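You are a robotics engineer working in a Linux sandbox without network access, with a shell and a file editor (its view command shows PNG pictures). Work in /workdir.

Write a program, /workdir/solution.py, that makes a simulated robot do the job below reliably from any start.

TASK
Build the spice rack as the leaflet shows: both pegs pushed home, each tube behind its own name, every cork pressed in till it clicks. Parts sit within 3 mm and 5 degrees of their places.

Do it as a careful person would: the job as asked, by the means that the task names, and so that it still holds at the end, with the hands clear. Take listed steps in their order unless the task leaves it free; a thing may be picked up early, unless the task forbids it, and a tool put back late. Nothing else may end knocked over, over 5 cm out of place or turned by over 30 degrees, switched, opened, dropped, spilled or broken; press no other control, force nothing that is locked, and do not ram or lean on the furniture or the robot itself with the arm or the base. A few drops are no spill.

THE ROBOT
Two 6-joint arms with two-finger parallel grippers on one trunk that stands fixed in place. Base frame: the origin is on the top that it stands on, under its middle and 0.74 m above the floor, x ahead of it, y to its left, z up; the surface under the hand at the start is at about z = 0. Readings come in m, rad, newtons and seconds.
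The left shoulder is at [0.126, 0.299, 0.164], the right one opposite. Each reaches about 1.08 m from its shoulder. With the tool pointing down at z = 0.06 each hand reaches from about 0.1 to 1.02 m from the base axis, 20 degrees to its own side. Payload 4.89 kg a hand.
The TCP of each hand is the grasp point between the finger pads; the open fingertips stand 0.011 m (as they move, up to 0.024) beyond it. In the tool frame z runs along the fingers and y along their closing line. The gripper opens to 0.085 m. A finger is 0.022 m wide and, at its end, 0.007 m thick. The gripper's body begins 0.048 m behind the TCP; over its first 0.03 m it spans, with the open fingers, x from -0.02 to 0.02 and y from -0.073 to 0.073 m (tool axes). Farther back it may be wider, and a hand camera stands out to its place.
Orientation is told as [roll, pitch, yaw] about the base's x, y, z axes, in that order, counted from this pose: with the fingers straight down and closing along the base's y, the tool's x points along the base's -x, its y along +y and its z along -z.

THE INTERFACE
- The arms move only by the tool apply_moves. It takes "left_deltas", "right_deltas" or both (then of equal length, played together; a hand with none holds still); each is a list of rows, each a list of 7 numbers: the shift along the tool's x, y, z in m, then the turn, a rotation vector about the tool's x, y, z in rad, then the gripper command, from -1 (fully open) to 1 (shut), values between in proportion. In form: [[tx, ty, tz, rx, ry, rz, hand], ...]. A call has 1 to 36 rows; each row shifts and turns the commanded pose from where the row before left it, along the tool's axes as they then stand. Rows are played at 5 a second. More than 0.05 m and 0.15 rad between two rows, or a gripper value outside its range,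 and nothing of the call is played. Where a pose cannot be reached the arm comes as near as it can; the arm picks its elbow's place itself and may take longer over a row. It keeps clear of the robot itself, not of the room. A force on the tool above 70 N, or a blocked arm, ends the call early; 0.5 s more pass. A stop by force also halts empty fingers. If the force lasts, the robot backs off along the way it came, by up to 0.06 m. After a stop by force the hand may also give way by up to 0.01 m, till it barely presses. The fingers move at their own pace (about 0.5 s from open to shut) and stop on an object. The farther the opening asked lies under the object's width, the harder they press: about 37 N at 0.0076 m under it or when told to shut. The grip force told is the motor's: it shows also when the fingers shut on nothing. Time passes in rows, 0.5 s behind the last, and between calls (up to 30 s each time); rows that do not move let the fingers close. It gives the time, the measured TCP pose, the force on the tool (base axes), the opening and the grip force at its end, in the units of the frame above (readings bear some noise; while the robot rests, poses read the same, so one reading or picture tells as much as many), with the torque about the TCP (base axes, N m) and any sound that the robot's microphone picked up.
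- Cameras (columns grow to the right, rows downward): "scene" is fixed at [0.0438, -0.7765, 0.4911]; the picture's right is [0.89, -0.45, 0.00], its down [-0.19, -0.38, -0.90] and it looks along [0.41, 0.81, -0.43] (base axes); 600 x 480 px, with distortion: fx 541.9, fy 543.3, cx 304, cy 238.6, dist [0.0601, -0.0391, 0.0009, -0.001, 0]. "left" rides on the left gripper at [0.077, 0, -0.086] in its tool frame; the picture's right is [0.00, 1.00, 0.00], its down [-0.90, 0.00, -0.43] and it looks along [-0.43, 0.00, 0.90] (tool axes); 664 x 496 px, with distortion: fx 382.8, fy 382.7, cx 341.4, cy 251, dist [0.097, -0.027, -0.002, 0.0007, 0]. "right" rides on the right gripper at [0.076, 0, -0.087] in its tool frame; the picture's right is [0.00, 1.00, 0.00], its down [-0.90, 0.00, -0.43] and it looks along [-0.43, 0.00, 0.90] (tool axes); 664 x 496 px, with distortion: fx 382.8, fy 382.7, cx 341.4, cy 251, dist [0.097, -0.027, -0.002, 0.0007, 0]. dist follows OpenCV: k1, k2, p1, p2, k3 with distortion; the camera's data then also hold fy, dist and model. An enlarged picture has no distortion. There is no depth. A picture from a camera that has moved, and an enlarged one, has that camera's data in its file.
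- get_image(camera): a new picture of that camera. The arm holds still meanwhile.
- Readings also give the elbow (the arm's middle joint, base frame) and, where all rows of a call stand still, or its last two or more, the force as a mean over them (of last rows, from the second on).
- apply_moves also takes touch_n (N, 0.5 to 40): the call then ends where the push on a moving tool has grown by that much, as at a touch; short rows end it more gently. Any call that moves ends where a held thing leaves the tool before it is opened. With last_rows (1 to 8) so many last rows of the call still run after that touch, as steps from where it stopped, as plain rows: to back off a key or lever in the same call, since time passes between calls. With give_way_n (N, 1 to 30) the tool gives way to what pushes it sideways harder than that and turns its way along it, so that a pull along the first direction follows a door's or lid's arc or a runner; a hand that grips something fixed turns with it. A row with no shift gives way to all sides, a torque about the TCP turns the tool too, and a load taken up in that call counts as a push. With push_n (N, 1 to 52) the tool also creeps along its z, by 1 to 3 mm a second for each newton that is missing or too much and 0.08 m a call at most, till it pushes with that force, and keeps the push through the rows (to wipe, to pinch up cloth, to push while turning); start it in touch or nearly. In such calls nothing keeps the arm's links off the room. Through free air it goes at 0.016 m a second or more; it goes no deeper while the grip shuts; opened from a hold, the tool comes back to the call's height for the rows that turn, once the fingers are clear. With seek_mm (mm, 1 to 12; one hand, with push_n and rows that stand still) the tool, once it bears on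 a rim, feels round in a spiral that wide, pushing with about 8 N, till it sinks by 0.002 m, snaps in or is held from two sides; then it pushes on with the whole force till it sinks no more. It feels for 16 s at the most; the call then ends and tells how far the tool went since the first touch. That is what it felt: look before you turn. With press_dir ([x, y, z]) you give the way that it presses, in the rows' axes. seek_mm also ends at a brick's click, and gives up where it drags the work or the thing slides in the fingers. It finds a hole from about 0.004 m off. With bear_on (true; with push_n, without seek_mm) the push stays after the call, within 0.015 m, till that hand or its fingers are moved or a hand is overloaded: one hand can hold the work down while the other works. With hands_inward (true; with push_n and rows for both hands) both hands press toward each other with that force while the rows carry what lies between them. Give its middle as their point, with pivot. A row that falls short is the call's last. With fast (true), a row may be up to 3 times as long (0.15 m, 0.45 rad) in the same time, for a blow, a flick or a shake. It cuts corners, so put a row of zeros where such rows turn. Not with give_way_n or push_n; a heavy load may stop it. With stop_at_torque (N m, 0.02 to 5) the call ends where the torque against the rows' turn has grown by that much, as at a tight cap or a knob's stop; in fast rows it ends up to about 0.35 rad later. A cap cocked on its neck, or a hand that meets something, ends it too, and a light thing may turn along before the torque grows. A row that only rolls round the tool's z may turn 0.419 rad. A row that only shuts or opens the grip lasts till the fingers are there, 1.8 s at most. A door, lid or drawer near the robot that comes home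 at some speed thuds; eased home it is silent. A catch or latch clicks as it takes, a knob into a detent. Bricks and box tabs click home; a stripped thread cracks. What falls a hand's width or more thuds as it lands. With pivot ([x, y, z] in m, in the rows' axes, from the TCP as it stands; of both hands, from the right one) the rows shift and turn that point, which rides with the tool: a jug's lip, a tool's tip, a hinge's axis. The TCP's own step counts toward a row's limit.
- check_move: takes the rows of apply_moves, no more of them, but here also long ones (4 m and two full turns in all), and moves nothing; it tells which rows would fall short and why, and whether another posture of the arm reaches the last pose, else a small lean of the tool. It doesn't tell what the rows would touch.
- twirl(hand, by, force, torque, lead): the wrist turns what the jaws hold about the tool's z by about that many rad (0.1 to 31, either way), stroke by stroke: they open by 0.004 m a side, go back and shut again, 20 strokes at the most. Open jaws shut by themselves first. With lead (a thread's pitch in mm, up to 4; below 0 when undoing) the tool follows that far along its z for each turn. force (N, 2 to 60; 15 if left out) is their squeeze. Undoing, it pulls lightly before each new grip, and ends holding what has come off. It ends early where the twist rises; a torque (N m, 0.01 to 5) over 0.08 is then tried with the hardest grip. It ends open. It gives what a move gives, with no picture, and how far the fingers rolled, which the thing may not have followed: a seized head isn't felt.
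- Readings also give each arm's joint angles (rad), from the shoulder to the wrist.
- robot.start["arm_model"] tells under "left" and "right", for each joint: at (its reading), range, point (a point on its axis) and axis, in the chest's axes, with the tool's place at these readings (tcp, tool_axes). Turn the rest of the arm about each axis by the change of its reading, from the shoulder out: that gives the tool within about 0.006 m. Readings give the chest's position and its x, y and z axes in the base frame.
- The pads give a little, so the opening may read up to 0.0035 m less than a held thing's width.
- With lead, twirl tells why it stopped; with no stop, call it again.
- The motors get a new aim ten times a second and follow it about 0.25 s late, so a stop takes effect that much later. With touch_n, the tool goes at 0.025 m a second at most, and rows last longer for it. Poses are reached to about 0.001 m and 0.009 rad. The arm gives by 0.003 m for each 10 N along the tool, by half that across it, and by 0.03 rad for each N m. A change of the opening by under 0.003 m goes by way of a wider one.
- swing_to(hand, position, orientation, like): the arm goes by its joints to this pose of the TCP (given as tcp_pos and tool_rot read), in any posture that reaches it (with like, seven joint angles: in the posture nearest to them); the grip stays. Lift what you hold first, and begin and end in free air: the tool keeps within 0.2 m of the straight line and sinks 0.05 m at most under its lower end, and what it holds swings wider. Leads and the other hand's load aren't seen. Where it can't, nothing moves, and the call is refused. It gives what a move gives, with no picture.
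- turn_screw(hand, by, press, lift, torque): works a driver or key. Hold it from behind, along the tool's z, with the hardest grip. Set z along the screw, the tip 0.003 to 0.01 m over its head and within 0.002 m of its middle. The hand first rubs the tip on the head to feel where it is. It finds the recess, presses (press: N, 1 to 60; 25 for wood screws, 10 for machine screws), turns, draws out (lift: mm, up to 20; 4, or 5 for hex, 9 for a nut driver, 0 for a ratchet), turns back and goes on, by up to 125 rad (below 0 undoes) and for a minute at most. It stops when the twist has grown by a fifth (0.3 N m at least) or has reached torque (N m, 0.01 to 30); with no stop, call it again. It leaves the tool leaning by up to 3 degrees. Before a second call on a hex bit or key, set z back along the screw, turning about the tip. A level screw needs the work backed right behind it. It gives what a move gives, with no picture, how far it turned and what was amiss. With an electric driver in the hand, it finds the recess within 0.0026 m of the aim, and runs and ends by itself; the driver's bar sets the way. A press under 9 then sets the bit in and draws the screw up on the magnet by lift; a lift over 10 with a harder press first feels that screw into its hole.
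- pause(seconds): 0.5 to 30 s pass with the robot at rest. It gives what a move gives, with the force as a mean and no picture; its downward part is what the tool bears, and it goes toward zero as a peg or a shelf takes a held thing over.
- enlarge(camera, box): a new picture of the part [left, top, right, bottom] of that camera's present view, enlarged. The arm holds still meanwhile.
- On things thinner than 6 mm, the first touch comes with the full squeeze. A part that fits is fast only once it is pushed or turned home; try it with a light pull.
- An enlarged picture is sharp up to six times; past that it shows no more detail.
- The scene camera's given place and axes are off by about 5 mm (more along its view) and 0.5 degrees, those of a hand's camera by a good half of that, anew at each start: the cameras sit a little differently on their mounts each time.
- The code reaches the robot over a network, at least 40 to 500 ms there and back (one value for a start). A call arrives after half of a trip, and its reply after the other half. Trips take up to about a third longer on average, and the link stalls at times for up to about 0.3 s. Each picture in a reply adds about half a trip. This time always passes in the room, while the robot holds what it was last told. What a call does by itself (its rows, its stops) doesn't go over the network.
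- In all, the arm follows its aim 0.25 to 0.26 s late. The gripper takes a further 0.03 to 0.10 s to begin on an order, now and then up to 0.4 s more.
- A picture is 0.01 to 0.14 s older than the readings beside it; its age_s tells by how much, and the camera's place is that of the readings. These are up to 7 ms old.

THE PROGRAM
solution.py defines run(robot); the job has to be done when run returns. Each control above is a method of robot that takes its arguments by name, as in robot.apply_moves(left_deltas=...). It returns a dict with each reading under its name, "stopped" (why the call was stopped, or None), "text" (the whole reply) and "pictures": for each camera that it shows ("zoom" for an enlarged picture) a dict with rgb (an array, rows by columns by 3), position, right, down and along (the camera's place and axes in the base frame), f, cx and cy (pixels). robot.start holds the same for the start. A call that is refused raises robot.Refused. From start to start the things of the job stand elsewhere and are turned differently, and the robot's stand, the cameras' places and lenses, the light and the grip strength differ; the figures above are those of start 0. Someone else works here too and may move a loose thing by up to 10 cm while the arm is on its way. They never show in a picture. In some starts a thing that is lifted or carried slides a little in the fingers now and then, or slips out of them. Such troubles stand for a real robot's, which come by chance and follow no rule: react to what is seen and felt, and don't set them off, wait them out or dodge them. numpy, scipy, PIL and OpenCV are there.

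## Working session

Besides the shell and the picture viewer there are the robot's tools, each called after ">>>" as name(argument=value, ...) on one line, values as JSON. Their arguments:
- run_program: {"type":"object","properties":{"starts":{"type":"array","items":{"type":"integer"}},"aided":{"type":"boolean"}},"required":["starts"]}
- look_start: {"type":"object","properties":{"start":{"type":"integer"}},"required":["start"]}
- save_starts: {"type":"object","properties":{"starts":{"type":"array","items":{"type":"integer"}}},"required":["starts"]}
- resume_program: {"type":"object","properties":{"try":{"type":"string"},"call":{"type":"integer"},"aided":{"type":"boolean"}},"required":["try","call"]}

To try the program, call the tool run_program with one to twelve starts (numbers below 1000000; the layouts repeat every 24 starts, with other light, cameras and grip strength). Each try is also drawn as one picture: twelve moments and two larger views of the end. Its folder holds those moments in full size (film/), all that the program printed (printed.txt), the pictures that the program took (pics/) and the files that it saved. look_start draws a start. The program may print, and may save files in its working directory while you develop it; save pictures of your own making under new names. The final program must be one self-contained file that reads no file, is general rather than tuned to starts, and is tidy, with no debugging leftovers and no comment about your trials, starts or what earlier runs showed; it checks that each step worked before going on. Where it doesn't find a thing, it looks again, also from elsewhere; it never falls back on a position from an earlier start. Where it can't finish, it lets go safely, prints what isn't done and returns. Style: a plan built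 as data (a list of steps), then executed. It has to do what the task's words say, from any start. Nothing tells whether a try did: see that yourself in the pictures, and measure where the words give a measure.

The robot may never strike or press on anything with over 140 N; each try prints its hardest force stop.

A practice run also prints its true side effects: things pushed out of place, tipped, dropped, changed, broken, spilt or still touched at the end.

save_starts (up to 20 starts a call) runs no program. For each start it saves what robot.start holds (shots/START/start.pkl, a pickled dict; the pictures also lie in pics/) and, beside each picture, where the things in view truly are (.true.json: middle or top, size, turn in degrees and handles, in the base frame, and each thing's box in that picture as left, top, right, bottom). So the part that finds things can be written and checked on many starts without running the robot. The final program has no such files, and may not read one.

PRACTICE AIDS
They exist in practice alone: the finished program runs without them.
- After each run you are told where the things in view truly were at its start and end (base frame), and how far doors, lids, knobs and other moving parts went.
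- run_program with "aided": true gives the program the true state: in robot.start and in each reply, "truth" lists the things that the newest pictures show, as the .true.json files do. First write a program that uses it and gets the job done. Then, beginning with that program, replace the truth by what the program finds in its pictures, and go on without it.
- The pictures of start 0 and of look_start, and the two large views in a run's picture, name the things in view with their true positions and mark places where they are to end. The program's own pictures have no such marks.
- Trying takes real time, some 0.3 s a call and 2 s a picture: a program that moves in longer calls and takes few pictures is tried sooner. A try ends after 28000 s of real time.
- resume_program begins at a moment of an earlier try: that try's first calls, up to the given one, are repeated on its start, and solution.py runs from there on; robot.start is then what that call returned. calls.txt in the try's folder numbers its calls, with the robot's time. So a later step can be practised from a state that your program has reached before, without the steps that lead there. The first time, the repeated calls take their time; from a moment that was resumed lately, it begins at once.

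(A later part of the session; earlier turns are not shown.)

```bash
cd /workdir && cat src/c1_edges.py src/c2_search.py
```

```text
# ---------------------------------------------------------------- pictures and edge fitting

def grain_of(tone):
    """Cosine and sine of twice the angle of the edge's normal at each pixel; 0 off edges."""
    smooth = cv2.GaussianBlur(tone, (0, 0), 1.0)
    slope = np.gradient(smooth, axis=1) + 1j * np.gradient(smooth, axis=0)
    grain = (slope ** 2).sum(axis=2) / ((np.abs(slope) ** 2).sum(axis=2) + 0.02 ** 2)
    return np.dstack([grain.real, grain.imag]).astype(np.float32)


class View:
    """One picture of a hand camera, with what is needed to compare a model with it."""

    def __init__(self, picture, arm, robot_spheres):
        self.arm, self.lens = arm, picture
        self.given = pose(picture["position"], np.c_[picture["right"], picture["down"], picture["along"]])
        self.rgb = picture["rgb"].astype(np.float32)
        self.size = np.array(self.rgb.shape[1::-1])
        red, green, blue = np.moveaxis(np.log(self.rgb + 12), 2, 0)
        self.tone = np.dstack([(red + green + blue) / 3, red - blue, green - (red + blue) / 2])
        self.grain = grain_of(self.tone)
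        self.robot_depth = self.depth_of(robot_spheres)

    @property
    def T(self):
        return self.given @ pose(self.arm.mount[:3], turn(self.arm.mount[3:]))

    @property
    def eye(self):
        return self.T[:3, 3]

    @cached_property
    def table_tone(self):
        points = np.mgrid[0.05:0.7:0.01, -0.48:0.58:0.01, 0:1].reshape(3, -1).T
        return np.median(sample(self.tone, self.project(points[self.shows(points)])), axis=0)

    def depth_of(self, spheres):
        """Distance to the nearest sphere along the ray of every fourth pixel."""
        lens = self.lens
        matrix = np.array([[lens["f"], 0, lens["cx"]], [0, lens["fy"], lens["cy"]], [0, 0, 1]])
        pixels = np.dstack(np.meshgrid(*(np.arange(2.0, n + 2, 4) for n in self.size)))
        rays = cv2.undistortPoints(pixels.reshape(-1, 1, 2), matrix, np.array(lens["dist"]))[:, 0]
        rays = np.c_[rays, np.ones(len(rays))]
        rays /= norm(rays)[:, None]
        depth = np.full(len(rays), 9.0)
        for centre, radius in zip(place(inv(self.given), spheres[:, :3]), spheres[:, 3]):
            if norm(centre) > radius + 0.02:
                along = rays @ centre
                hit = (along > 0) & (centre @ centre - along ** 2 < radius ** 2)
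                depth[hit] = np.minimum(depth[hit], along[hit])
        return cv2.erode(depth.reshape(pixels.shape[:2]), np.ones((3, 3)))

    def project(self, points):
        lens, T = self.lens, self.T
        d = (points - T[:3, 3]) @ T[:3, :3]
        x, y = (np.clip(d[..., i] / np.maximum(d[..., 2], 1e-6), -1.4, 1.4) for i in (0, 1))
        k1, k2, p1, p2, k3 = lens["dist"]
        r2 = np.minimum(x * x + y * y, 1.5)
        scale = 1 + r2 * (k1 + r2 * (k2 + r2 * k3))
        return np.stack([lens["f"] * (x * scale + 2 * p1 * x * y + p2 * (r2 + 2 * x * x)) + lens["cx"],
                         lens["fy"] * (y * scale + p1 * (r2 + 2 * y * y) + 2 * p2 * x * y) + lens["cy"]], -1)

    def shows(self, points):
        """Which points are in the picture and not behind the robot."""
        uv = self.project(points)
        u, v = np.moveaxis(np.clip(uv, 0, self.size - 1).astype(int) // 4, -1, 0)
        framed = ((uv > 5) & (uv < self.size - 6)).all(axis=-1)
        return framed & (norm(points - self.eye) < self.robot_depth[v, u])

    def pixels_per_metre(self, point):
        return self.lens["f"] / norm(point - self.eye)


def sample(image, uv):
    rows = uv.reshape(len(uv), -1, 2).astype(np.float32)
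    found = cv2.remap(image, rows, None, cv2.INTER_LINEAR)
    return found.reshape(uv.shape[:-1] + image.shape[2:])


def hidden(things, eye, points):
    """Which points lie behind one of the things."""
    blocked = np.zeros(len(points), bool)
    for thing in things:
        start = place(inv(thing.T), eye)
        ray = place(inv(thing.T), points) - start + 1e-9
        for s in SOLIDS[thing.kind]:
            o, half = start - s[:3], s[3:6] + [s[6], s[6], 0] - 0.3 * MM
            a, b = (-half - o) / ray, (half - o) / ray
            near, far = np.minimum(a, b).max(axis=1), np.maximum(a, b).min(axis=1)
            if s[6]:
                speed = (ray[:, :2] ** 2).sum(axis=1)
                middle = -ray[:, :2] @ o[:2] / speed
                chord = np.sqrt(np.maximum(middle ** 2 - (o[:2] @ o[:2] - half[0] ** 2) / speed, 0))
                near, far = np.maximum(near, middle - chord), np.minimum(far, middle + chord)
            blocked |= (near < far) & (near < 1) & (far > 0)
    return blocked


def visible_edges(thing, view, around):
    """The thing's edge points (own frame) that the view shows, their pixels and normals."""
    edges = outline(thing.kind, place(inv(thing.T), view.eye))
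    points = place(thing.T, edges[:, :3])
    keep = view.shows(points)
    keep[keep] = ~hidden([t for t in around if t is not thing] + [thing], view.eye, points[keep])
    uv = view.project(points[keep])
    along = view.project(place(thing.T, edges[keep, :3] + 0.1 * MM * edges[keep, 3:])) - uv
    return edges[keep, :3], uv, along[:, ::-1] * [1, -1] / (norm(along)[:, None] + 1e-12)


def agreement(grain, uv, normals):
    """From -1 to 1: how well edges at these pixels run as the normals say."""
    doubled = np.c_[normals[:, 0] ** 2 - normals[:, 1] ** 2, 2 * normals[:, 0] * normals[:, 1]]
    return (sample(grain, uv) * doubled).sum(axis=-1)


def facing(thing, skin, view, around):
    """Pixels of a thing's skin points, and how squarely each faces the view; 0 where it is not seen."""
    points, normals = place(thing.T, skin[:, :3]), skin[:, 3:] @ thing.T[:3, :3].T
    square = np.maximum(((view.eye - points) * normals).sum(axis=1), 0) / norm(view.eye - points)
    return view.project(points), square * (view.shows(points) & ~hidden([*around, thing], view.eye, points))


def off_colour(cork, view, around):
    """The share of a cork's skin that looks white or red, or has the pale plug and dark cap mixed up."""
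    uv, square = facing(cork, CORK_SKIN, view, around)
    light, red, pale = (sample(view.tone, uv) - view.table_tone).T
    wrong = (red < 0.12) & (light > 0.35) | (red > 1.05) | (pale * np.sign(CORK_SKIN[:, 2] - 0.012) > 0.02)
    return wrong @ square ** 2 / (square @ square + 1)


def support(thing, views, around):
    """How well the views bear the thing out; about 0 where there is nothing."""
    marks = [np.zeros(8)]
    for view in views:
        _, uv, normals = visible_edges(thing, view, around)
        if len(uv):
            wrong = max(0, off_colour(thing, view, around) - 0.15) if thing.kind == "cork" else 0
            marks.append(agreement(view.grain, uv, normals) - 0.7 * wrong)
    return float(np.concatenate(marks).mean())


def sweep(thing, views, freedom, around):
    """Moves the thing to the best pose on a grid over the first three rows of its freedom."""
    sights = [(view, *visible_edges(thing, view, around)) for view in views]
    sights = [sight for sight in sights if len(sight[1]) > 8]
    if not sights:
        return
    grain = max(1.2 * MM, 1.4 / max(sight[0].pixels_per_metre(thing.middle) for sight in sights))
    arms = outline(thing.kind, UP)[:, :3] @ thing.T[:3, :3].T
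    reach = [norm(row[:3] + np.cross(row[3:], arms)).max() for row in freedom[:3]]
    axes = [np.linspace(-1, 1, 2 * min(int(r / grain), 12) + 1) * (r > grain) for r in reach]
    grid = np.stack(np.meshgrid(*axes), axis=-1).reshape(-1, len(axes))
    steps = grid @ freedom[:3]
    turns = turn(steps[:, 3:]) @ thing.T[:3, :3]
    total, count = 0, 0
    for view, local, _, normals in sights:
        some = slice(None, None, len(local) * len(sights) // 400 + 1)
        points = np.einsum("nij,kj->nki", turns, local[some]) + (thing.T[:3, 3] + steps[:, :3])[:, None]
        blurred = cv2.GaussianBlur(view.grain, (0, 0), 0.6 * grain * view.pixels_per_metre(thing.middle))
        total = total + agreement(blurred, view.project(points), normals[some]).sum(axis=1)
        count += points.shape[1]
    thing.T = nudged(thing.T, steps[np.argmax(total / count - 0.02 * (grid ** 2).sum(axis=1))])


@dataclass
class Matches:
    """Edge points of a thing (own frame), and the pixels at which a view shows those edges."""
    thing: Thing
    view: View
    points: np.ndarray
    pixels: np.ndarray
    normals: np.ndarray  # metres per pixel
    weights: np.ndarray

    def misses(self):
        return ((self.view.project(place(self.thing.T, self.points)) - self.pixels) * self.normals).sum(axis=1)


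def matches(thing, view, around, reach):
    """For each visible edge point, the nearest clear edge along its normal in the picture."""
    local, uv, normals = visible_edges(thing, view, around)
    if len(uv) < 8:
        return []
    scale = view.pixels_per_metre(thing.middle)
    reach = max(1.5, reach * scale)
    offsets = np.arange(-reach - 2, reach + 2.01, 0.25)
    aside = normals[:, None, None, ::-1] * [1, -1] * np.linspace(-1.5, 1.5, 4)[:, None]
    colours = sample(view.rgb, uv[:, None, None] + normals[:, None, None] * offsets[:, None, None] + aside)
    colours = colours.mean(axis=2)
    slope = 4 * norm(gaussian_filter1d(colours, 3, axis=1, order=1)) / (colours.mean(axis=(1, 2))[:, None] + 20)
    peak = (slope > np.roll(slope, 1, axis=1)) & (slope >= np.roll(slope, -1, axis=1))
    peak &= np.abs(offsets) <= reach
    best = np.argmax(np.sqrt(slope) * peak * np.exp(-0.8 * (offsets / reach) ** 2), axis=1)
    strength = (slope * peak)[np.arange(len(best)), best]
    good = strength > 0.02
    pixels, weights = uv + normals * offsets[best, None], np.minimum(strength / 0.12, 1)
    return [Matches(thing, view, local[good], pixels[good], normals[good] / scale, weights[good])]


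def least_squares(found, apply, size, tolerance):
    """Calls apply(x) with the x (prior: within 1) that lays the edges on their matches."""
    x = np.zeros(size)

    def misses(x):
        apply(x)
        return np.concatenate([match.misses() for match in found])

    for _ in range(4 if found else 0):
        miss = misses(x)
        slope = np.array([misses(x + 1e-3 * e) - miss for e in np.eye(size)]) / 1e-3
        weight = np.concatenate([match.weights for match in found]) / (1 + (miss / tolerance) ** 2) / MM ** 2
        x = x - np.linalg.solve(slope * weight @ slope.T + np.eye(size), slope * weight @ miss + x)
    apply(x)


def fit(thing, views, freedom, around=()):
    """Moves the thing, within the rows of its freedom, onto its edges; returns its support."""
    around = [t for t in around if norm(t.middle - thing.middle) < 0.4]
    sweep(thing, views, freedom, around)
    for reach in (2 * MM, 1.2 * MM, 0.8 * MM):
        found, start = [match for view in views for match in matches(thing, view, around, reach)], thing.T
        least_squares(found, lambda x: setattr(thing, "T", nudged(start, x @ freedom)), len(freedom), reach / 3)
    return support(thing, views, around)


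def sliding(distance, angle):
    """The freedom of a thing that lies on the table."""
    return np.diag([distance, distance, 0, 0, 0, angle])[[0, 1, 5]]


def calibrate(arm, plinth, views):
    """Finds how the arm's camera sits, and the plinth with it, from views all round the plinth."""
    found, spread = [], np.repeat([5 * MM, 0.01], 3)
    for view in views:
        seen = Thing("plinth", plinth.T)
        if fit(seen, [view], sliding(0.014, 0.04)) > FOUND:
            found += [replace(match, thing=plinth) for match in matches(seen, view, [], 1.5 * MM)]
    for reach in (6 * MM, 1.5 * MM, 0.8 * MM):
        start, mount = plinth.T, arm.mount

        def apply(x):
            plinth.T, arm.mount = nudged(start, x[:3] @ sliding(0.02, 0.05)), mount + x[3:] * spread

        least_squares(found, apply, 9, reach / 3)
        found = [match for view in views for match in matches(plinth, view, [], 1.2 * MM)]
    return sum(support(plinth, [view], []) > 0.65 for view in views) >= 3


# ---------------------------------------------------------------- searching the table

FOUND, SURE = 0.45, 0.62  # of the support that views give a thing
CELL = 2.5 * MM


def tipped(height, x=0.0, y=0.0):
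    return pose((0, 0, height * MM), turn(np.radians((x, y, 0))))


# Ways to rest: the pose, the range of its turn, and the heights at which its edges and its wood are sought.
RESTS = {
    "plinth": [(tipped(0), (0, 360), (24,), ())],
    "leaflet": [(tipped(4, x=60), (-120, -60), (4,), ())],
    "holder": [(tipped(0), (0, 180), (28,), (26,))],
    "rail": [(tipped(0), (0, 180), (14,), (12,))],
    "block": [(tipped(0), (0, 180), (22,), (20,))],
    "upright": [(tipped(0), (0, 180), (66, 100), (45, 85)), (tipped(22, x=90), (0, 360), (35.5, 44), (30,)),
                (tipped(9, y=90), (0, 360), (18,), (16,))],
    "peg": [(tipped(8), (0, 360), (12, 16), (11,)), (tipped(32, x=90), (0, 90), (24, 60), (18, 45))],
    "cork": [(tipped(0), (0, 1), (25,), (22,)), (tipped(25.5, x=180), (0, 1), (13.5, 25.5), (10,)),
             (tipped(12.9, x=90), (0, 360), (13, 24), (15,)), (tipped(7.7, x=67), (0, 360), (14, 24), (15,))],
    "tube": [(tipped(0), (0, 1), (59, 108, 130), ()), (tipped(12.6, x=90), (0, 360), (12.6, 12.6, 24), ())],
}
WOODEN = {"upright": 1, "rail": 1, "peg": -1, "cork": 0}  # pale oak, dark walnut, or both pale and dark
PERCHES = ("plinth", "upright", "rail", "holder", "block")  # a dropped wooden part may stay on these
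SLOTS = [(27 * i, 29 if i % 2 == 0 else -29) for i in range(-3, 4)]


def silhouette(view, things):
    mask = np.zeros(view.rgb.shape[:2], np.uint8)
    corners = np.array([(x, y, z) for x in (-1, 1) for y in (-1, 1) for z in (-1, 1)])
    for thing in things:
        for s in SOLIDS[thing.kind]:
            points = s[:3] + corners * (s[3:6] + MM)
            if s[6]:
                points = (points[:2, None] + circle((0, 0, 0), s[6] / MM)[:, :3]).reshape(-1, 3)
            points = np.linspace(points[:, None], points[None, ::len(points) // 8], 5).reshape(-1, 3)
            cv2.fillConvexPoly(mask, cv2.convexHull(view.project(place(thing.T, points)).astype(np.int32)), 1)
    return mask


def layer(views, masks, grid, by_edges):
    """A level cut through all views: how its edges run, or how far it has the colour of wood."""
    lowest, total, count = 1, 0, 0
    for view, mask in zip(views, masks):
        uv = view.project(grid)
        shown = (view.shows(grid) & (sample(mask, uv) == 0))[..., None]
        tone = sample(view.tone, uv) - view.table_tone
        value = grain_of(tone) if by_edges else np.clip(tone[..., 1:2] / 0.35, 0, 1)  # wood is red
        lowest, total, count = np.minimum(lowest, np.where(shown, value, 1)), total + value * shown, count + shown
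    mean = total / np.maximum(count, 1)
    return mean if by_edges else (mean + lowest * (count > 0)) / 2


def pattern(kind, T, z, cells, by_edges):
    """What the layer at height z holds around a thing of this kind at pose T."""
    if by_edges:
        edges = outline(kind, place(inv(T), UP))
        points, along = place(T, edges[:, :3]), edges[:, 3:] @ T[:3, :3].T
        level = np.abs(points[:, 2] - z) < 2 * MM
        doubled = np.c_[along[:, 0] ** 2 - along[:, 1] ** 2, -2 * along[:, 0] * along[:, 1]]
        kernel = np.zeros((2 * cells + 1, 2 * cells + 1, 2))
        np.add.at(kernel, tuple(np.round(points[level, :2] / CELL).astype(int).T + cells), doubled[level])
        return kernel / level.sum()
    span = np.arange(-cells, cells + 1) * CELL
    away = distance_from(SOLIDS[kind], place(inv(T), np.stack(np.meshgrid(span, span, z, indexing="ij"), -1)))
    inside, rim = away < 1.3 * MM, (away > 3 * MM) & (away < 9 * MM)
    return inside / inside.sum() - rim / rim.sum()


def candidates(kind, views, known, low, high, count, level=0):
    """Poses, resting at that level, at which the layers look most like the kind."""
    masks = [silhouette(view, [t for t in known if t.top > level + MM]) for view in views]
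    xs, ys = (np.arange(a, b, CELL) for a, b in zip(low, high))
    radius = norm(fixed_edges(kind)[:, :3]).max()
    poses = []
    for rest, (first, last), edges, wood in RESTS[kind]:
        by_edges = level > 0 or not wood
        heights = np.array(edges if by_edges else wood) * MM
        grids = [np.stack(np.meshgrid(xs, ys, level + z, indexing="ij"), -1)[:, :, 0] for z in heights]
        layers = np.dstack([layer(views, masks, grid, by_edges) for grid in grids]).astype(np.float32)
        peaks = []
        for yaw in np.arange(np.radians(first), np.radians(last), min(0.26, 8 * MM / radius)):
            kernels = np.dstack([pattern(kind, flat(yaw=yaw) @ rest, z, int(radius / CELL) + 5, by_edges)
                                 for z in heights])
            score = sum(cv2.filter2D(layers[..., i], -1, kernels[..., i], borderType=cv2.BORDER_CONSTANT)
                        for i in range(layers.shape[2])) / len(heights)
            tops = np.argwhere((score > 0.12) & (score == cv2.dilate(score, np.ones((7, 7)))))
            peaks += [(score[i, j], xs[i], ys[j], yaw) for i, j in tops]
        chosen = []
        for peak in sorted(peaks, reverse=True):
            if len(chosen) < count and not any(np.hypot(peak[1] - p[1], peak[2] - p[2]) < 0.015
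                                               and np.cos(peak[3] - p[3]) > 0.7 for p in chosen):
                chosen.append(peak)
        poses += [flat(x, y, level, yaw) @ rest for _, x, y, yaw in chosen]
    return poses


def lying_freedom(thing, distance):
    """How a thing on the table may be off: shifted, and turned by a little more at its ends."""
    radius = norm(fixed_edges(thing.kind)[:, :3] @ thing.T[:2, :3].T).max()
    on_end = thing.kind in ROUND and abs(thing.T[2, 2]) > 0.9
    return sliding(distance, 0 if on_end else min(0.45, 1.5 * distance / radius))


def overlaps(thing, others):
    return (distance_to(others, 0.85 * thing.points + 0.15 * thing.middle) == 0).mean() > 0.1


def restings(kind, spot, step):
    """Things of a kind in all ways to rest on a spot, turned in steps of so many degrees."""
    for rest, turns, *_ in RESTS[kind]:
        for yaw in np.radians(np.arange(*turns, step)):
            thing = Thing(kind, flat(yaw=yaw) @ rest)
            thing.T = shifted(thing.T, spot - thing.middle * [1, 1, 0])
            yield thing


def askew(thing, views, others):
    """Things in this one's place that lean on one of the others, with their support less a doubt."""
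    level_axes = thing.T[:3, np.argsort(np.abs(thing.T[2, :3]))[:2]].T
    freedom = np.vstack([lying_freedom(thing, 0.008), np.diag([0, 0, 0.004, 0.1, 0.1, 0])[2:5]])
    for axis, rise in product(level_axes, (0.013, -0.013, 0.028, -0.028, 0.055, -0.055)):
        tilt = np.arctan(rise / np.ptp(thing.points @ np.cross(axis, UP)))
        guess = Thing(thing.kind, pose(rotation=turn(tilt * axis)) @ thing.T)
        guess.T = shifted(guess.T, thing.foot - guess.foot)
        if distance_to(others, guess.points).min() < 0.008:
            score = fit(guess, views, freedom, others)
            if distance_to(others, guess.points).min() < 0.003 and guess.foot[2] > -0.003:
                yield score - 0.08, guess


def best_resting(thing, views, around):
    """The support and the thing for the way to rest in this one's place that the views bear out best."""
    others = [t for t in around if t is not thing]
    rated = [(fit(t, views, lying_freedom(t, 0.008), others), t)
             for t in restings(thing.kind, thing.foot, 30) if not overlaps(t, others)]
    rated += askew(thing, views, others) if thing.kind in WOODEN else []
    return max(rated, key=lambda pair: pair[0], default=(0, thing))


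def cork_on(tube, views, known):
    """The support and the cork for the likeliest way in which one lies askew on a tube's mouth."""
    freedom, rated = np.diag([0.005, 0.005, 0.003, 0.2, 0.2, 0.2]), []
    spot = place(tube.T, (0, 0, 0.141))
    for tilt, yaw in product(range(20, 181, 32), np.radians(np.arange(0, 360, 30))):
        cork = Thing("cork", flat(yaw=yaw) @ tipped(0, x=tilt))
        cork.T = shifted(cork.T, spot - cork.middle)
        rated.append((fit(cork, views, freedom, known) * (cork.middle[2] > spot[2] - 4 * MM), cork))
    return max(rated, key=lambda pair: pair[0])


def of_its_wood(thing, views, known):
    """Whether the thing has the colour of its wood where it is seen."""
    points, tones = 0.7 * thing.points + 0.3 * thing.middle, [np.zeros(3)]
    for view in views:
        tone = sample(view.tone, view.project(points)) - view.table_tone
        tones.append(tone[view.shows(points) & ~hidden(known, view.eye, points)])
    _, red, pale = np.vstack(tones).T
    return (red > 0.12).mean() > 0.6 and WOODEN[thing.kind] * np.median(pale) >= 0


def perched(kind, views, known):
    """Things of a kind, with their support less a doubt, that two views or more show on top of the known ones."""
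    for base in [t for t in known if t.kind in PERCHES]:
        low, high = base.points.min(axis=0)[:2] - 0.05, base.points.max(axis=0)[:2] + 0.05
        for thing in (Thing(kind, T) for T in candidates(kind, views, known, low, high, 120, base.top)):
            if distance_to([base], thing.foot) < 0.012 and of_its_wood(thing, views, known):
                score = fit(thing, views, lying_freedom(thing, 0.008), known)
                if sum(support(thing, [view], known) > FOUND for view in views) > 1:
                    yield score - 0.08, thing


def search(kind, count, views, known, table, least=FOUND):
    """Up to count things of a kind, not among the known, on the table or, once one is lost, on other things."""
    things = [Thing(kind, T) for T in candidates(kind, views, known, table.low, table.high, count + 4)]
    rated = [(fit(t, views, sliding(0.02, 0.03) if kind == "leaflet" else lying_freedom(t, 0.008), known), t)
             for t in things]
    if kind in WOODEN and (least < FOUND or any(t.kind == kind for t in table.forgotten)):
        rated = sorted((pair for pair in rated if of_its_wood(pair[1], views, known)), key=lambda pair: -pair[0])
        rated += [pair for _, thing in rated[:count + 3] for pair in askew(thing, views, known)]
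        rated += perched(kind, views, known)
    found = []
    for score, thing in sorted(rated, key=lambda pair: 0.06 * table.doubts(pair[1]) - pair[0]):
        if len(found) < count and score > least + 0.06 * table.doubts(thing) and not overlaps(thing, known + found):
            found.append(thing)
    return found


def tubes_in(holder, views, known):
    """The tubes that stand in the holder, whichever way round it is."""
    ways = [[Thing("tube", holder.T @ flat(yaw=yaw) @ flat(x * MM, y * MM, 8 * MM)) for x, y in SLOTS]
            for yaw in (0, np.pi)]
    tubes = max(ways, key=lambda way: sum(support(tube, views, known + way) for tube in way))
    tubes = [tube for tube in tubes if distance_to([t for t in known if t.kind == "tube"], tube.middle) > 0]
    return [tube for tube in tubes if fit(tube, views, sliding(0.003, 0)[:2], known + tubes) > FOUND]


def border(views, known, axis, near, far):
    """Where the table ends along an axis: the first long straight edge from near to far."""
    across = np.arange(0.1, 0.72, 0.01) if axis else np.arange(-0.5, 0.6, 0.015)
    for at in np.arange(near, far, np.sign(far - near) * 2 * MM):
        points = np.insert(np.c_[across, 0 * across], axis, at, axis=1)
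        marks = [np.zeros(10)]
        for view in views:
            shown = points[view.shows(points) & ~hidden(known, view.eye, points)]
            if len(shown):
                uv = view.project(shown)
                along = view.project(shown + MM * np.eye(3)[1 - axis]) - uv
                marks.append(agreement(view.grain, uv, along[:, ::-1] * [1, -1] / norm(along)[:, None]))
        if np.concatenate(marks).mean() > 0.6:
            return at
    return None


def colour(thing, skin, views, around):
    """The chroma of the thing's skin, against that of the table."""
    tones, weights = [], []
    for view in views:
        uv, square = facing(thing, skin, view, around)
        tones.append((sample(view.tone, uv) - view.table_tone)[:, 1:])
        weights.append(square ** 2 * np.where(sample(view.rgb, uv).max(axis=1) < 245, 1, 0.02) + 1e-9)
    chroma = np.average(np.vstack(tones), axis=0, weights=np.concatenate(weights))
    return chroma / (norm(chroma) + 0.15)


def patch_colours(plinth, views, around):
    spots = np.array([(x, y, 0) for x in (-10, 0, 10) for y in (-2, 2)])
    return np.array([colour(plinth, np.c_[(at + spots) * MM, UP + 0 * spots], views, around) for at, _ in PATCHES])
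```

```bash
cd /workdir && cat src/d_arm.py src/e_plan.py
```

```text
# ---------------------------------------------------------------- moving an arm

ROWS = 36
GIVE = 0.3 * MM  # how far the arm gives for each newton
MARGINS = (0.025, 0.012, 0.005)
LEVELS = (0.14, 0.2, 0.26, 0.32, 0.38, 0.46)
CAMERA = pose((0.0765, 0, -0.0865), turn((0, -0.445, 0)) @ turn((0, 0, np.pi / 2)))  # in the tool frame
DETOURS = [((x, 0, z), twist) for x, z in ((0, 0), (0.06, 0.03), (-0.06, 0.03), (0.14, 0.06), (-0.14, 0.06))
           for twist in (0, 0.5, -0.5)]


def aimed(eye, target, yaw):
    """The tool pose that has its camera at the eye, looking at the target."""
    along = (target - eye) / norm(target - eye)
    right = np.cross([np.cos(yaw), np.sin(yaw), 0], along)
    right /= norm(right)
    return pose(eye, np.c_[right, np.cross(along, right), along]) @ inv(CAMERA)


def straight(A, B, count):
    step = difference(B, A)
    return np.array([nudged(A, step * t) for t in np.linspace(0, 1, count + 1)[1:]])


def paced(poses):
    """Rows along a finely sampled leg, starting and ending slowly."""
    steps = np.array([difference(b, a) for a, b in zip(poses, poses[1:])])
    effort = np.maximum(norm(steps[:, :3]) / 0.042, norm(steps[:, 3:]) / 0.125)
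    effort = np.r_[0, np.cumsum(effort + 1e-9)]
    count = int(np.ceil(effort[-1])) + 2
    speed = np.minimum(1, 0.35 * np.minimum(np.arange(count) + 1, count - np.arange(count)))
    at = np.interp(np.cumsum(speed) / speed.sum() * effort[-1], effort, np.arange(len(poses)))
    index = np.minimum(at.astype(int), len(steps) - 1)
    return [nudged(poses[i], steps[i] * (a - i)) for i, a in zip(index, at)]


class Arm:
    """One arm with its gripper and camera. Every move starts from the measured pose."""

    def __init__(self, cell, hand):
        self.cell, self.hand = cell, hand
        self.gap = OPEN
        self.load = None
        self.hold = None  # the pose of the load in the tool frame
        self.origin = None  # and the pose at which it was taken
        self.mount = np.zeros(6)  # how the camera sits off its given place
        self.refused = []  # poses that the robot has said it cannot reach

    def read(self, name):
        return np.array(self.cell.reply[f"{self.hand}_{name}"])

    @property
    def T(self):
        return pose(self.read("tcp_pos"), Rotation.from_euler("xyz", self.read("tool_rot")).as_matrix()) @ DOWN

    @property
    def q(self):
        return inverse(self.hand, self.T)[0]

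    @property
    def other(self):
        return next(arm for arm in self.cell.arms if arm is not self)

    @property
    def overlap(self):
        """How far the load reaches in between the fingers."""
        return fingertip(self.read("finger_gap")) - place(self.hold, fixed_edges(self.load.kind)[:, :3])[:, 2].min()

    def riders(self):
        """Spheres of the gripper and its load, in the tool frame, with room for the load to slide."""
        balls = gripper_spheres(self.read("finger_gap"))
        if self.load is None:
            return balls
        load = LOAD_SPHERES[self.load.kind]
        slid = [place(shifted(self.hold, slide * UP), load[:, :3]) for slide in (0, 0.6 * self.overlap)]
        return np.vstack([balls] + [np.c_[centres, load[:, 3]] for centres in slid])

    def spheres(self, q):
        centres, radii = arm_spheres(self.hand, q, gripper_spheres(self.read("finger_gap")))
        return np.vstack([np.c_[centres[0], radii], FEET[self.hand]])

    def room(self, poses, riders, ignore=(), other_q=PARKED):
        """As Table.room, with the poses that the robot has refused as further obstacles."""
        poses = np.reshape(poses, (-1, 4, 4))
        things, robot = self.cell.table.room(self.hand, inverse(self.hand, poses), riders,
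                                             self.other.spheres(other_q), [*ignore, self.load])
        for T in self.refused:
            unlike = norm((poses - T)[:, :3, 3]) + 0.06 * norm((poses - T)[:, :3, :3].reshape(-1, 9))
            robot = np.minimum(robot, unlike[:, None] - 0.015)
        return things, robot

    def crowding(self, moves, riders, ignore=()):
        """For each list of poses, how tight it is there; infinite where the arm cannot go."""
        shape = np.shape(moves)[:2] + (-1,)
        things, robot = (gaps.reshape(shape).min(axis=1) for gaps in self.room(moves, riders, ignore))
        tight = np.exp(-things / 0.006).sum(axis=1) / 20 + np.exp(-np.maximum(robot, 0) / 0.015).sum(axis=1) / 5
        elbow = inverse(self.hand, moves)[:, 2].reshape(shape[:2]).min(axis=1)
        tight += 3 * np.maximum(0, 1 - elbow)  # an outstretched arm is inexact
        return np.where((things.min(axis=1) > 1.5 * MM) & (robot.min(axis=1) > 2 * MM), tight, np.inf)

    def rows(self, poses):
        """The argument that tells the robot to pass through these poses."""
        steps = [difference(inv(A) @ B, np.eye(4)) for A, B in zip([self.T, *poses], poses)]
        return {self.hand + "_deltas": [[*step.tolist(), 1 - 2 * self.gap / OPEN] for step in steps]}

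    def falls_short(self, reply, poses):
        """Tells whether the reply names a pose as out of reach, and remembers that pose."""
        row = re.search(r"(out of reach|fall short)\D*(\d+)", reply["text"])
        if row:
            self.refused.append(poses[int(row[2]) - 1])
        return row is not None

    def play(self, poses, **options):
        """Plays poses as rows and returns why the arm stopped early, or None."""
        for chunk in np.array_split(poses, -(-len(poses) // ROWS)):
            reply = self.cell.call("apply_moves", **self.rows(chunk), **options)
            if self.load and self.read("finger_gap") < 4 * MM:
                lost = self.let_go(0.03)
                self.cell.table.forget(lost)
                raise Trouble(f"the {lost.kind} slipped out of the fingers")
            if self.falls_short(reply, chunk):
                raise Trouble(f"the {self.hand} arm fell short of a pose")
            if reply["stopped"]:
                return reply["stopped"]
        return None

    def grip(self, gap):
        self.gap = gap
        self.play([self.T])

    def let_go(self, gap):
        thing, self.load = self.load, None
        thing.T = self.T @ self.hold
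        self.grip(gap)
        return thing

    def follow(self, poses):
        """A move through free air."""
        stopped = self.play([*poses, poses[-1]])
        if stopped:
            raise Trouble(stopped)

    def glide(self, goal):
        self.follow(paced([self.T, goal]))

    def rise(self, height):
        """Goes straight up by as much of the height as lies within the arm's reach."""
        poses = straight(self.T, raised(self.T, height), 8)
        count = np.cumprod(lawful(inverse(self.hand, poses))).sum()
        if count:
            self.glide(poses[count - 1])

    def aim(self, goal):
        """Takes up what error a move to the goal has left."""
        for _ in range(4):
            miss = difference(goal, self.T)
            if norm(miss[:3]) < 0.3 * MM and norm(miss[3:]) < 0.003:
                break
            self.follow([nudged(self.T, 0.7 * miss)])

    def feel(self, goal, force=5, pace=5 * MM):
        """Moves slowly toward the goal, and tells whether a touch ended the move."""
        step = difference(goal, self.T)
        count = int(max(norm(step[:3]) / pace, norm(step[3:]) / 0.05)) + 1
        return self.play(straight(self.T, goal, count), touch_n=force) is not None

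    def mean_force(self):
        self.play([self.T] * 4)
        return self.read("ft_force")

    def route(self, goal):
        """Legs to the goal that keep clear of everything: up, across by the joints, and down."""
        riders, other_q, dice = self.riders(), self.other.q, self.cell.dice
        near, robot = self.room([self.T, goal], riders, other_q=other_q)
        if near[1].min() < 0:
            raise NoWay(f"no room for the {self.hand} arm at its goal")
        from_robot = np.clip(robot.min(axis=0) - 2 * MM, -0.03, 0)

        def clear(leg, need):
            things, robot = self.room(leg, riders, other_q=other_q)
            return (things >= need).all() and (robot >= from_robot).all()

        def lifts(T, room):
            heights = [0] + [level - T[2, 3] for level in LEVELS if level > T[2, 3] + 0.01]
            legs = [[T, *straight(T, raised(T, height), 12)] for height in heights]
            return [leg for leg in legs if clear(leg, np.minimum(room - 2 * MM, MARGINS[-1]))]

        def across(A, B):
            qa, qb = inverse(self.hand, [A, B])
            count = int(np.nan_to_num(np.abs(qb - qa).max()) / 0.03) + 2
            return forward(self.hand, np.linspace(qa, qb, count))[0]

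        ups, downs = lifts(self.T, near[0]), lifts(goal, near[1])
        for margin in MARGINS:
            need = np.minimum(margin, near.min(axis=0) - 2 * MM)
            if margin > MARGINS[-1]:
                need[WRIST:] = margin
            pairs = list(product(*([leg for leg in legs if clear(leg[-1], need)] for legs in (ups, downs))))
            for up, down in sorted(pairs, key=lambda pair: pair[0][-1][2, 3] ** 2 + pair[1][-1][2, 3] ** 2):
                if clear(across(up[-1], down[-1]), need):
                    return [up, across(up[-1], down[-1]), down[::-1]]
            for _ in range(80 if pairs else 0):
                up, down = pairs[dice.integers(len(pairs))]
                via = flat(*dice.uniform((0.25, -0.3, 0.2, -np.pi), (0.6, 0.3, 0.55, np.pi))) @ DOWN
                legs = [across(up[-1], via), across(via, down[-1])]
                if all(clear(leg, need) for leg in legs):
                    return [up, *legs, down[::-1]]
        raise NoWay(f"no clear way for the {self.hand} arm")

    def travel(self, goal, then=()):
        """Goes to the goal once the robot has confirmed the route, and the poses that are to follow."""
        if self.room([self.T], self.riders())[1].min() < -0.03:  # no route begins at the end of a joint's range
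            self.feel(shifted(self.T, 0.1 * (HOME * MIRROR[self.hand] - self.T[:3, 3])))
        for _ in range(3):
            legs = [leg for leg in self.route(goal) if norm(difference(leg[0], leg[-1])) > MM]
            poses = [T for leg in legs for T in paced(leg)] or [goal]
            some = [*poses[::-1][::len(poses) // (ROWS - len(then)) + 1][::-1], *then]
            if not self.falls_short(self.cell.call("check_move", **self.rows(some)), some):
                return self.follow(poses)
            if self.refused[-1] is some[0]:
                self.feel(backed(self.T, 0.025))
        raise NoWay(f"the {self.hand} arm would meet the robot's body")

    def park(self):
        if np.abs(self.q - PARKED).max() > 0.05:
            self.travel(forward(self.hand, PARKED)[0][0])

    def look(self):
        picture = self.cell.call("get_image", camera=self.hand)["pictures"][self.hand]
        return View(picture, self, np.vstack([TRUNK] + [arm.spheres(arm.q) for arm in self.cell.arms]))

    def look_from(self, eye, target, yaw):
        """A view of the target from as near to the eye point and yaw as the arm gets."""
        self.other.park()
        for shift, twist in DETOURS:
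            goal = aimed(np.add(eye, shift), target, yaw + twist)
            if np.isfinite(self.crowding([[goal, raised(goal, -0.02)]], self.riders())):
                with suppress(NoWay):
                    self.travel(goal)
                    return self.look()
        raise NoWay(f"the {self.hand} camera cannot be brought over that place")


# ---------------------------------------------------------------- the plan

@dataclass(frozen=True, eq=False)
class Step:
    """Builds one part in: it is put at a seat that is given in the frame of another part."""
    name: str
    kind: str
    onto: str
    seat: np.ndarray


PLAN = [
    *(Step(f"upright {n}", "upright", "plinth", flat(x * MM, ROW * MM, 10 * MM)) for n, x in enumerate(ENDS, 1)),
    Step("rail", "rail", "plinth", flat(0, ROW * MM, 76 * MM)),
    *(Step(f"peg {n}", "peg", f"upright {n}", flat(0, -14 * MM, 84.5 * MM)) for n in (1, 2)),
    *(Step(f"tube {n}", "tube", "plinth", flat(x * MM, ROW * MM, 14 * MM)) for n, x in enumerate(POCKETS, 1)),
    *(Step(f"cork {n}", "cork", f"tube {n}", flat(0, 0, 118 * MM)) for n in range(1, 8)),
]


@dataclass(frozen=True)
class Handling:
    """How a kind of part is gripped and put in. Lengths are in mm, in the part's frame."""
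    grips: list  # point, closing axis, width, and how far the fingertips pass the point
    spins: int  # turns about its z at which it looks the same
    hovers: list  # from its seat to places where the camera sees that seat
    entry: tuple  # from its seat to where the way in begins
    caught: float  # this near to its seat it stays in when let go
    push: tuple  # where the shut fingertips push it home
    force: float = 6  # newtons, at which the way in ends
    release: float = 0  # how far short of its seat the hand lets go
    seen: float = FOUND  # the support at which it counts as seen in its seat


X, Y = np.eye(3)[:2]
HANDLING = {
    "upright": Handling([((0, 0, 65), X, 18, 14), ((0, 0, 50), Y, 44, 8), ((0, 0, 30), Y, 44, 4)], spins=2,
                        hovers=[(0, 0, 60)], entry=(0, 0, 18), caught=7, push=(0, 0, 101)),
    "rail": Handling([((0, 0, 7), Y, 44, 4)], spins=2, hovers=[(0, 70, 70), (0, -90, 70)],
                     entry=(0, 0, 39), caught=20, push=(20, 0, 14)),
    "peg": Handling([((0, -23, 0), X, 16, 5.5), ((0, -23, 0), -X, 16, 5.5), ((0, 10, 0), X, 8, 5.5)], spins=1,
                    hovers=[(0, 37, 55), (0, 10, 75)], entry=(0, -43, 1), caught=22, push=(0, -32, -4),
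                    force=3, release=15, seen=0.3),  # a gripped peg would jam if it went all the way
    "tube": Handling([((0, 0, 105), Y, 24.8, 18), ((0, 0, 112), Y, 24.8, 4), ((0, 0, 60), Y, 24.8, 4)], spins=24,
                     hovers=[(0, 0, 120)], entry=(0, 0, 80), caught=4, push=(0, 0, 130), force=10),
    "cork": Handling([((0, 0, 18.5), Y, 26.3, 8), ((0, 0, 13), Y, 26.3, 4), ((0, 0, 12.7), UP, 25.5, 7)], spins=24,
                     hovers=[(0, 0, 55)], entry=(0, 0, 16), caught=7, push=(0, 0, 25.5), force=12),
}
LEANS = (0, 8, -8, 15, -15, 30, -30, 45, -45, 90, -90, 135, -135, 180)
STAND_OFF = 0.06
SHUT_TIPS = np.array([11, 7]) * MM  # half the width and half the thickness of the shut fingertips
MIDDLE = np.array([0.35, -0.05, 0])  # of the part of the table that both arms reach well


@dataclass(eq=False)
class Seat:
    """Where a thing is to go; entry and hovers are shifts from there, as in Handling."""
    T: np.ndarray
    entry: np.ndarray
    hovers: list

    @property
    def out(self):
        return self.entry / norm(self.entry)


@dataclass(eq=False)
class Grasp:
    """A way to bring a thing to its seat."""
    cost: float
    arm: Arm
    thing: Thing
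    hold: np.ndarray  # the thing's pose in the tool frame
    width: float
    opening: float
    spin: np.ndarray  # how the thing is turned in its seat, where it looks the same
    hover: int


@cache
def holds(kind):
    """Holds of a kind as (cost, pose in the tool frame, width, opening), the plainest first."""
    found = []
    for rank, (point, across, width, depth) in enumerate(HANDLING[kind].grips):
        for lean, shallower, slack in product(np.radians(LEANS), (0, 4, 9), (16, 7)):
            if shallower <= 11 * np.sin(abs(lean)) + 2:
                z = turn(lean * across) @ (X if across[2] else -UP)
                tcp = np.array(point) * MM + z * ((depth - shallower) * MM - fingertip(width * MM))
                cost = 0.7 * rank + min(4 * abs(lean), 3) + shallower / 4 + (slack < 10)
                found.append((cost, inv(pose(tcp, np.c_[np.cross(across, z), across, z])), width * MM,
                              (width + slack) * MM))
    return sorted(found, key=lambda hold: hold[0])


def taking(tool):
    """The poses that the tool passes as it takes a thing at this pose."""
    return [backed(tool, STAND_OFF), backed(tool, STAND_OFF / 2), tool, raised(tool, 0.03), raised(tool, 0.08)]


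def seat_of(step, table):
    T, handling = table.named(step.onto).T @ step.seat, HANDLING[step.kind]
    return Seat(T, T[:3, :3] @ handling.entry * MM, np.array(handling.hovers) @ T[:3, :3].T * MM)


def resting_place(T):
    return Seat(T, 0.025 * UP, [0.06 * UP])


def from_above(tools):
    """Which tool poses point well down, with the fingers closing along a nearly level line."""
    return (tools[..., 2, 2] < -0.6) & (np.abs(tools[..., 2, 1]) < 0.23)


def best_grasp(arms, things, seat):
    """The arm, thing and hold that bring one of the things to the seat most easily, or None."""
    kind = things[0].kind
    spins = np.array([flat(yaw=yaw) for yaw in np.linspace(0, 2 * np.pi, HANDLING[kind].spins, endpoint=False)])
    best = None
    for (plain, hold, width, opening), arm in product(holds(kind), arms):
        plain += 0.5 * (np.abs(arm.other.q - PARKED).max() > 0.05)
        puts = seat.T @ spins @ inv(hold)
        takes = {thing: thing.T @ spins @ inv(hold) for thing in things}
        takes = {thing: tools for thing, tools in takes.items() if from_above(tools).any()}
        if best and plain > best.cost or not takes or not from_above(puts).any():
            continue
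        fingers, good = gripper_spheres(opening), from_above(puts)
        putting = np.full((len(seat.hovers), len(spins)), np.inf)
        for costs, hover in zip(putting, seat.hovers):
            costs[good] = arm.crowding([[T, backed(T, STAND_OFF), shifted(T, seat.entry), shifted(T, hover)]
                                        for T in puts[good]], fingers, things)
        for thing, tools in takes.items() if np.isfinite(putting).any() else []:
            getting, good = np.full(len(spins), np.inf), from_above(tools)
            getting[good] = arm.crowding([taking(T) for T in tools[good]], fingers, [thing])
            roll, seat_roll = (np.nan_to_num(inverse(arm.hand, poses)[:, 5]) for poses in (tools, puts))
            tried = thing.failures[arm.hand] + arm.cell.table.doubts(thing) * arm.cell.dice.uniform(1, 3)
            costs = plain + tried + getting[:, None] + putting.min(axis=0)
            costs += 0.05 * (np.abs(roll[:, None] - seat_roll) + np.abs(roll[:, None]) + np.abs(seat_roll))
            if kind == "tube":  # its label is to face the way that the plinth's names do
                costs += 1 - np.eye(len(spins))
            i, j = np.unravel_index(np.argmin(costs), costs.shape)
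            if costs[i, j] < (best.cost if best else np.inf):
                best = Grasp(costs[i, j], arm, thing, hold @ inv(spins[i]), width, opening,
                             spins[j] @ inv(spins[i]), int(np.argmin(putting[:, j])))
    return best


def best_push(arms, thing, seat, reach):
    """The arm and tool pose with which shut fingertips push the thing home from that far out."""
    tips = place(seat.T, np.array(HANDLING[thing.kind].push) * MM)
    yaws = heading(seat.T) + np.radians([90, 270] if thing.kind == "peg" else np.arange(0, 360, 30))
    tools = [flat(*tips, yaw) @ DOWN @ pose(rotation=turn(lean * X))
             for yaw, lean in product(yaws, np.radians([0, 8, -8, 15, -15, 30, -30]))]
    tools = [shifted(backed(T, fingertip(0)), np.abs(seat.out @ T[:3, :2]) @ SHUT_TIPS * seat.out) for T in tools]
    starts = [shifted(tool, reach * seat.out) for tool in tools]
    moves = [[tool, start, backed(start, STAND_OFF)] for tool, start in zip(tools, starts)]
    costs = np.array([arm.crowding(moves, gripper_spheres(0), [thing])
                      + [0.1 * norm(difference(tool, arm.T) * [5, 5, 5, 1, 1, 1]) + 4 * norm(tool[:2, 2])
                         for tool in tools] for arm in arms])
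    i, j = np.unravel_index(np.argmin(costs), costs.shape)
    if np.isinf(costs[i, j]):
        raise Trouble(f"no room to push the {thing.kind} home")
    return arms[i], tools[j]


def best_drag(arms, table, thing):
    """The arm, tool pose and shift with which shut fingertips draw the thing out into free room."""
    others, points = [t for t in table.things if t is not thing], thing.points
    top = points[points[:, 2] > points[:, 2].max() - 1.5 * MM].mean(axis=0)
    ways = [turn((0, 0, yaw)) @ X * 0.04 for yaw in np.radians(np.arange(0, 360, 15))]
    way = min(ways, key=lambda way: norm(thing.middle + way - MIDDLE)
              + sum(np.exp(-distance_to(others, points + share * way) / 0.03).mean() for share in (0.3, 1)))
    options = []
    for arm, yaw, lean in product(arms, np.radians(np.arange(0, 360, 30)), (0, 0.25, -0.25, 0.5, -0.5)):
        corner = np.array([-np.sign(lean) * SHUT_TIPS[0], 0, fingertip(0)])
        tool = flat(*top, yaw) @ DOWN @ pose(rotation=turn(lean * Y)) @ pose(-corner)
        moves = [[backed(tool, STAND_OFF), tool, shifted(tool, way)]]
        options.append((arm.crowding(moves, gripper_spheres(0), [thing])[0] + 4 * abs(lean), arm, tool))
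    cost, arm, tool = min(options, key=lambda option: option[0])
    if np.isinf(cost) or top[2] > 0.05:
        raise Trouble(f"no way to grip the {thing.kind}, nor to draw it out")
    return arm, tool, way


def free_places(table, thing):
    """Poses at which the thing could be set down, the roomy ones first."""
    others = [t for t in table.things if t is not thing]
    spots = np.mgrid[0.24:0.5:0.02, -0.36:0.4:0.02, 0:1].reshape(3, -1).T
    room = np.minimum(distance_to(others, spots), 0.08) - 0.1 * norm(spots - MIDDLE)
    for _ in range(4):
        spot = spots[np.argmax(room)]
        room[norm(spots - spot) < 0.1] = -1
        yield from (t.T for t in restings(thing.kind, spot, 45) if distance_to(others, t.points).min() > 0.012)


def halfway(arms, table, things, seat, limit):
    """A grasp and a resting place from which a thing goes on to its seat at a cost under the limit."""
    for thing in things:
        for T in free_places(table, thing) if best_grasp(arms, [thing], resting_place(thing.T)) else []:
            grasp = best_grasp(arms, [thing], resting_place(T))
            if grasp:
                now, thing.T = thing.T, T @ grasp.spin
                onward, thing.T = best_grasp(arms, [thing], seat), now
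                if onward and onward.cost < limit:
                    return grasp, resting_place(T)
    return None


def best_way(arms, table, things, seat):
    """A grasp, or None, and where to set the thing down first if it lies badly for its seat."""
    direct = best_grasp(arms, things, seat)
    if direct and direct.hold[2, 2] < -0.8:
        return direct, None
    return halfway(arms, table, things, seat, direct.cost - 2 if direct else np.inf) or (direct, None)
```

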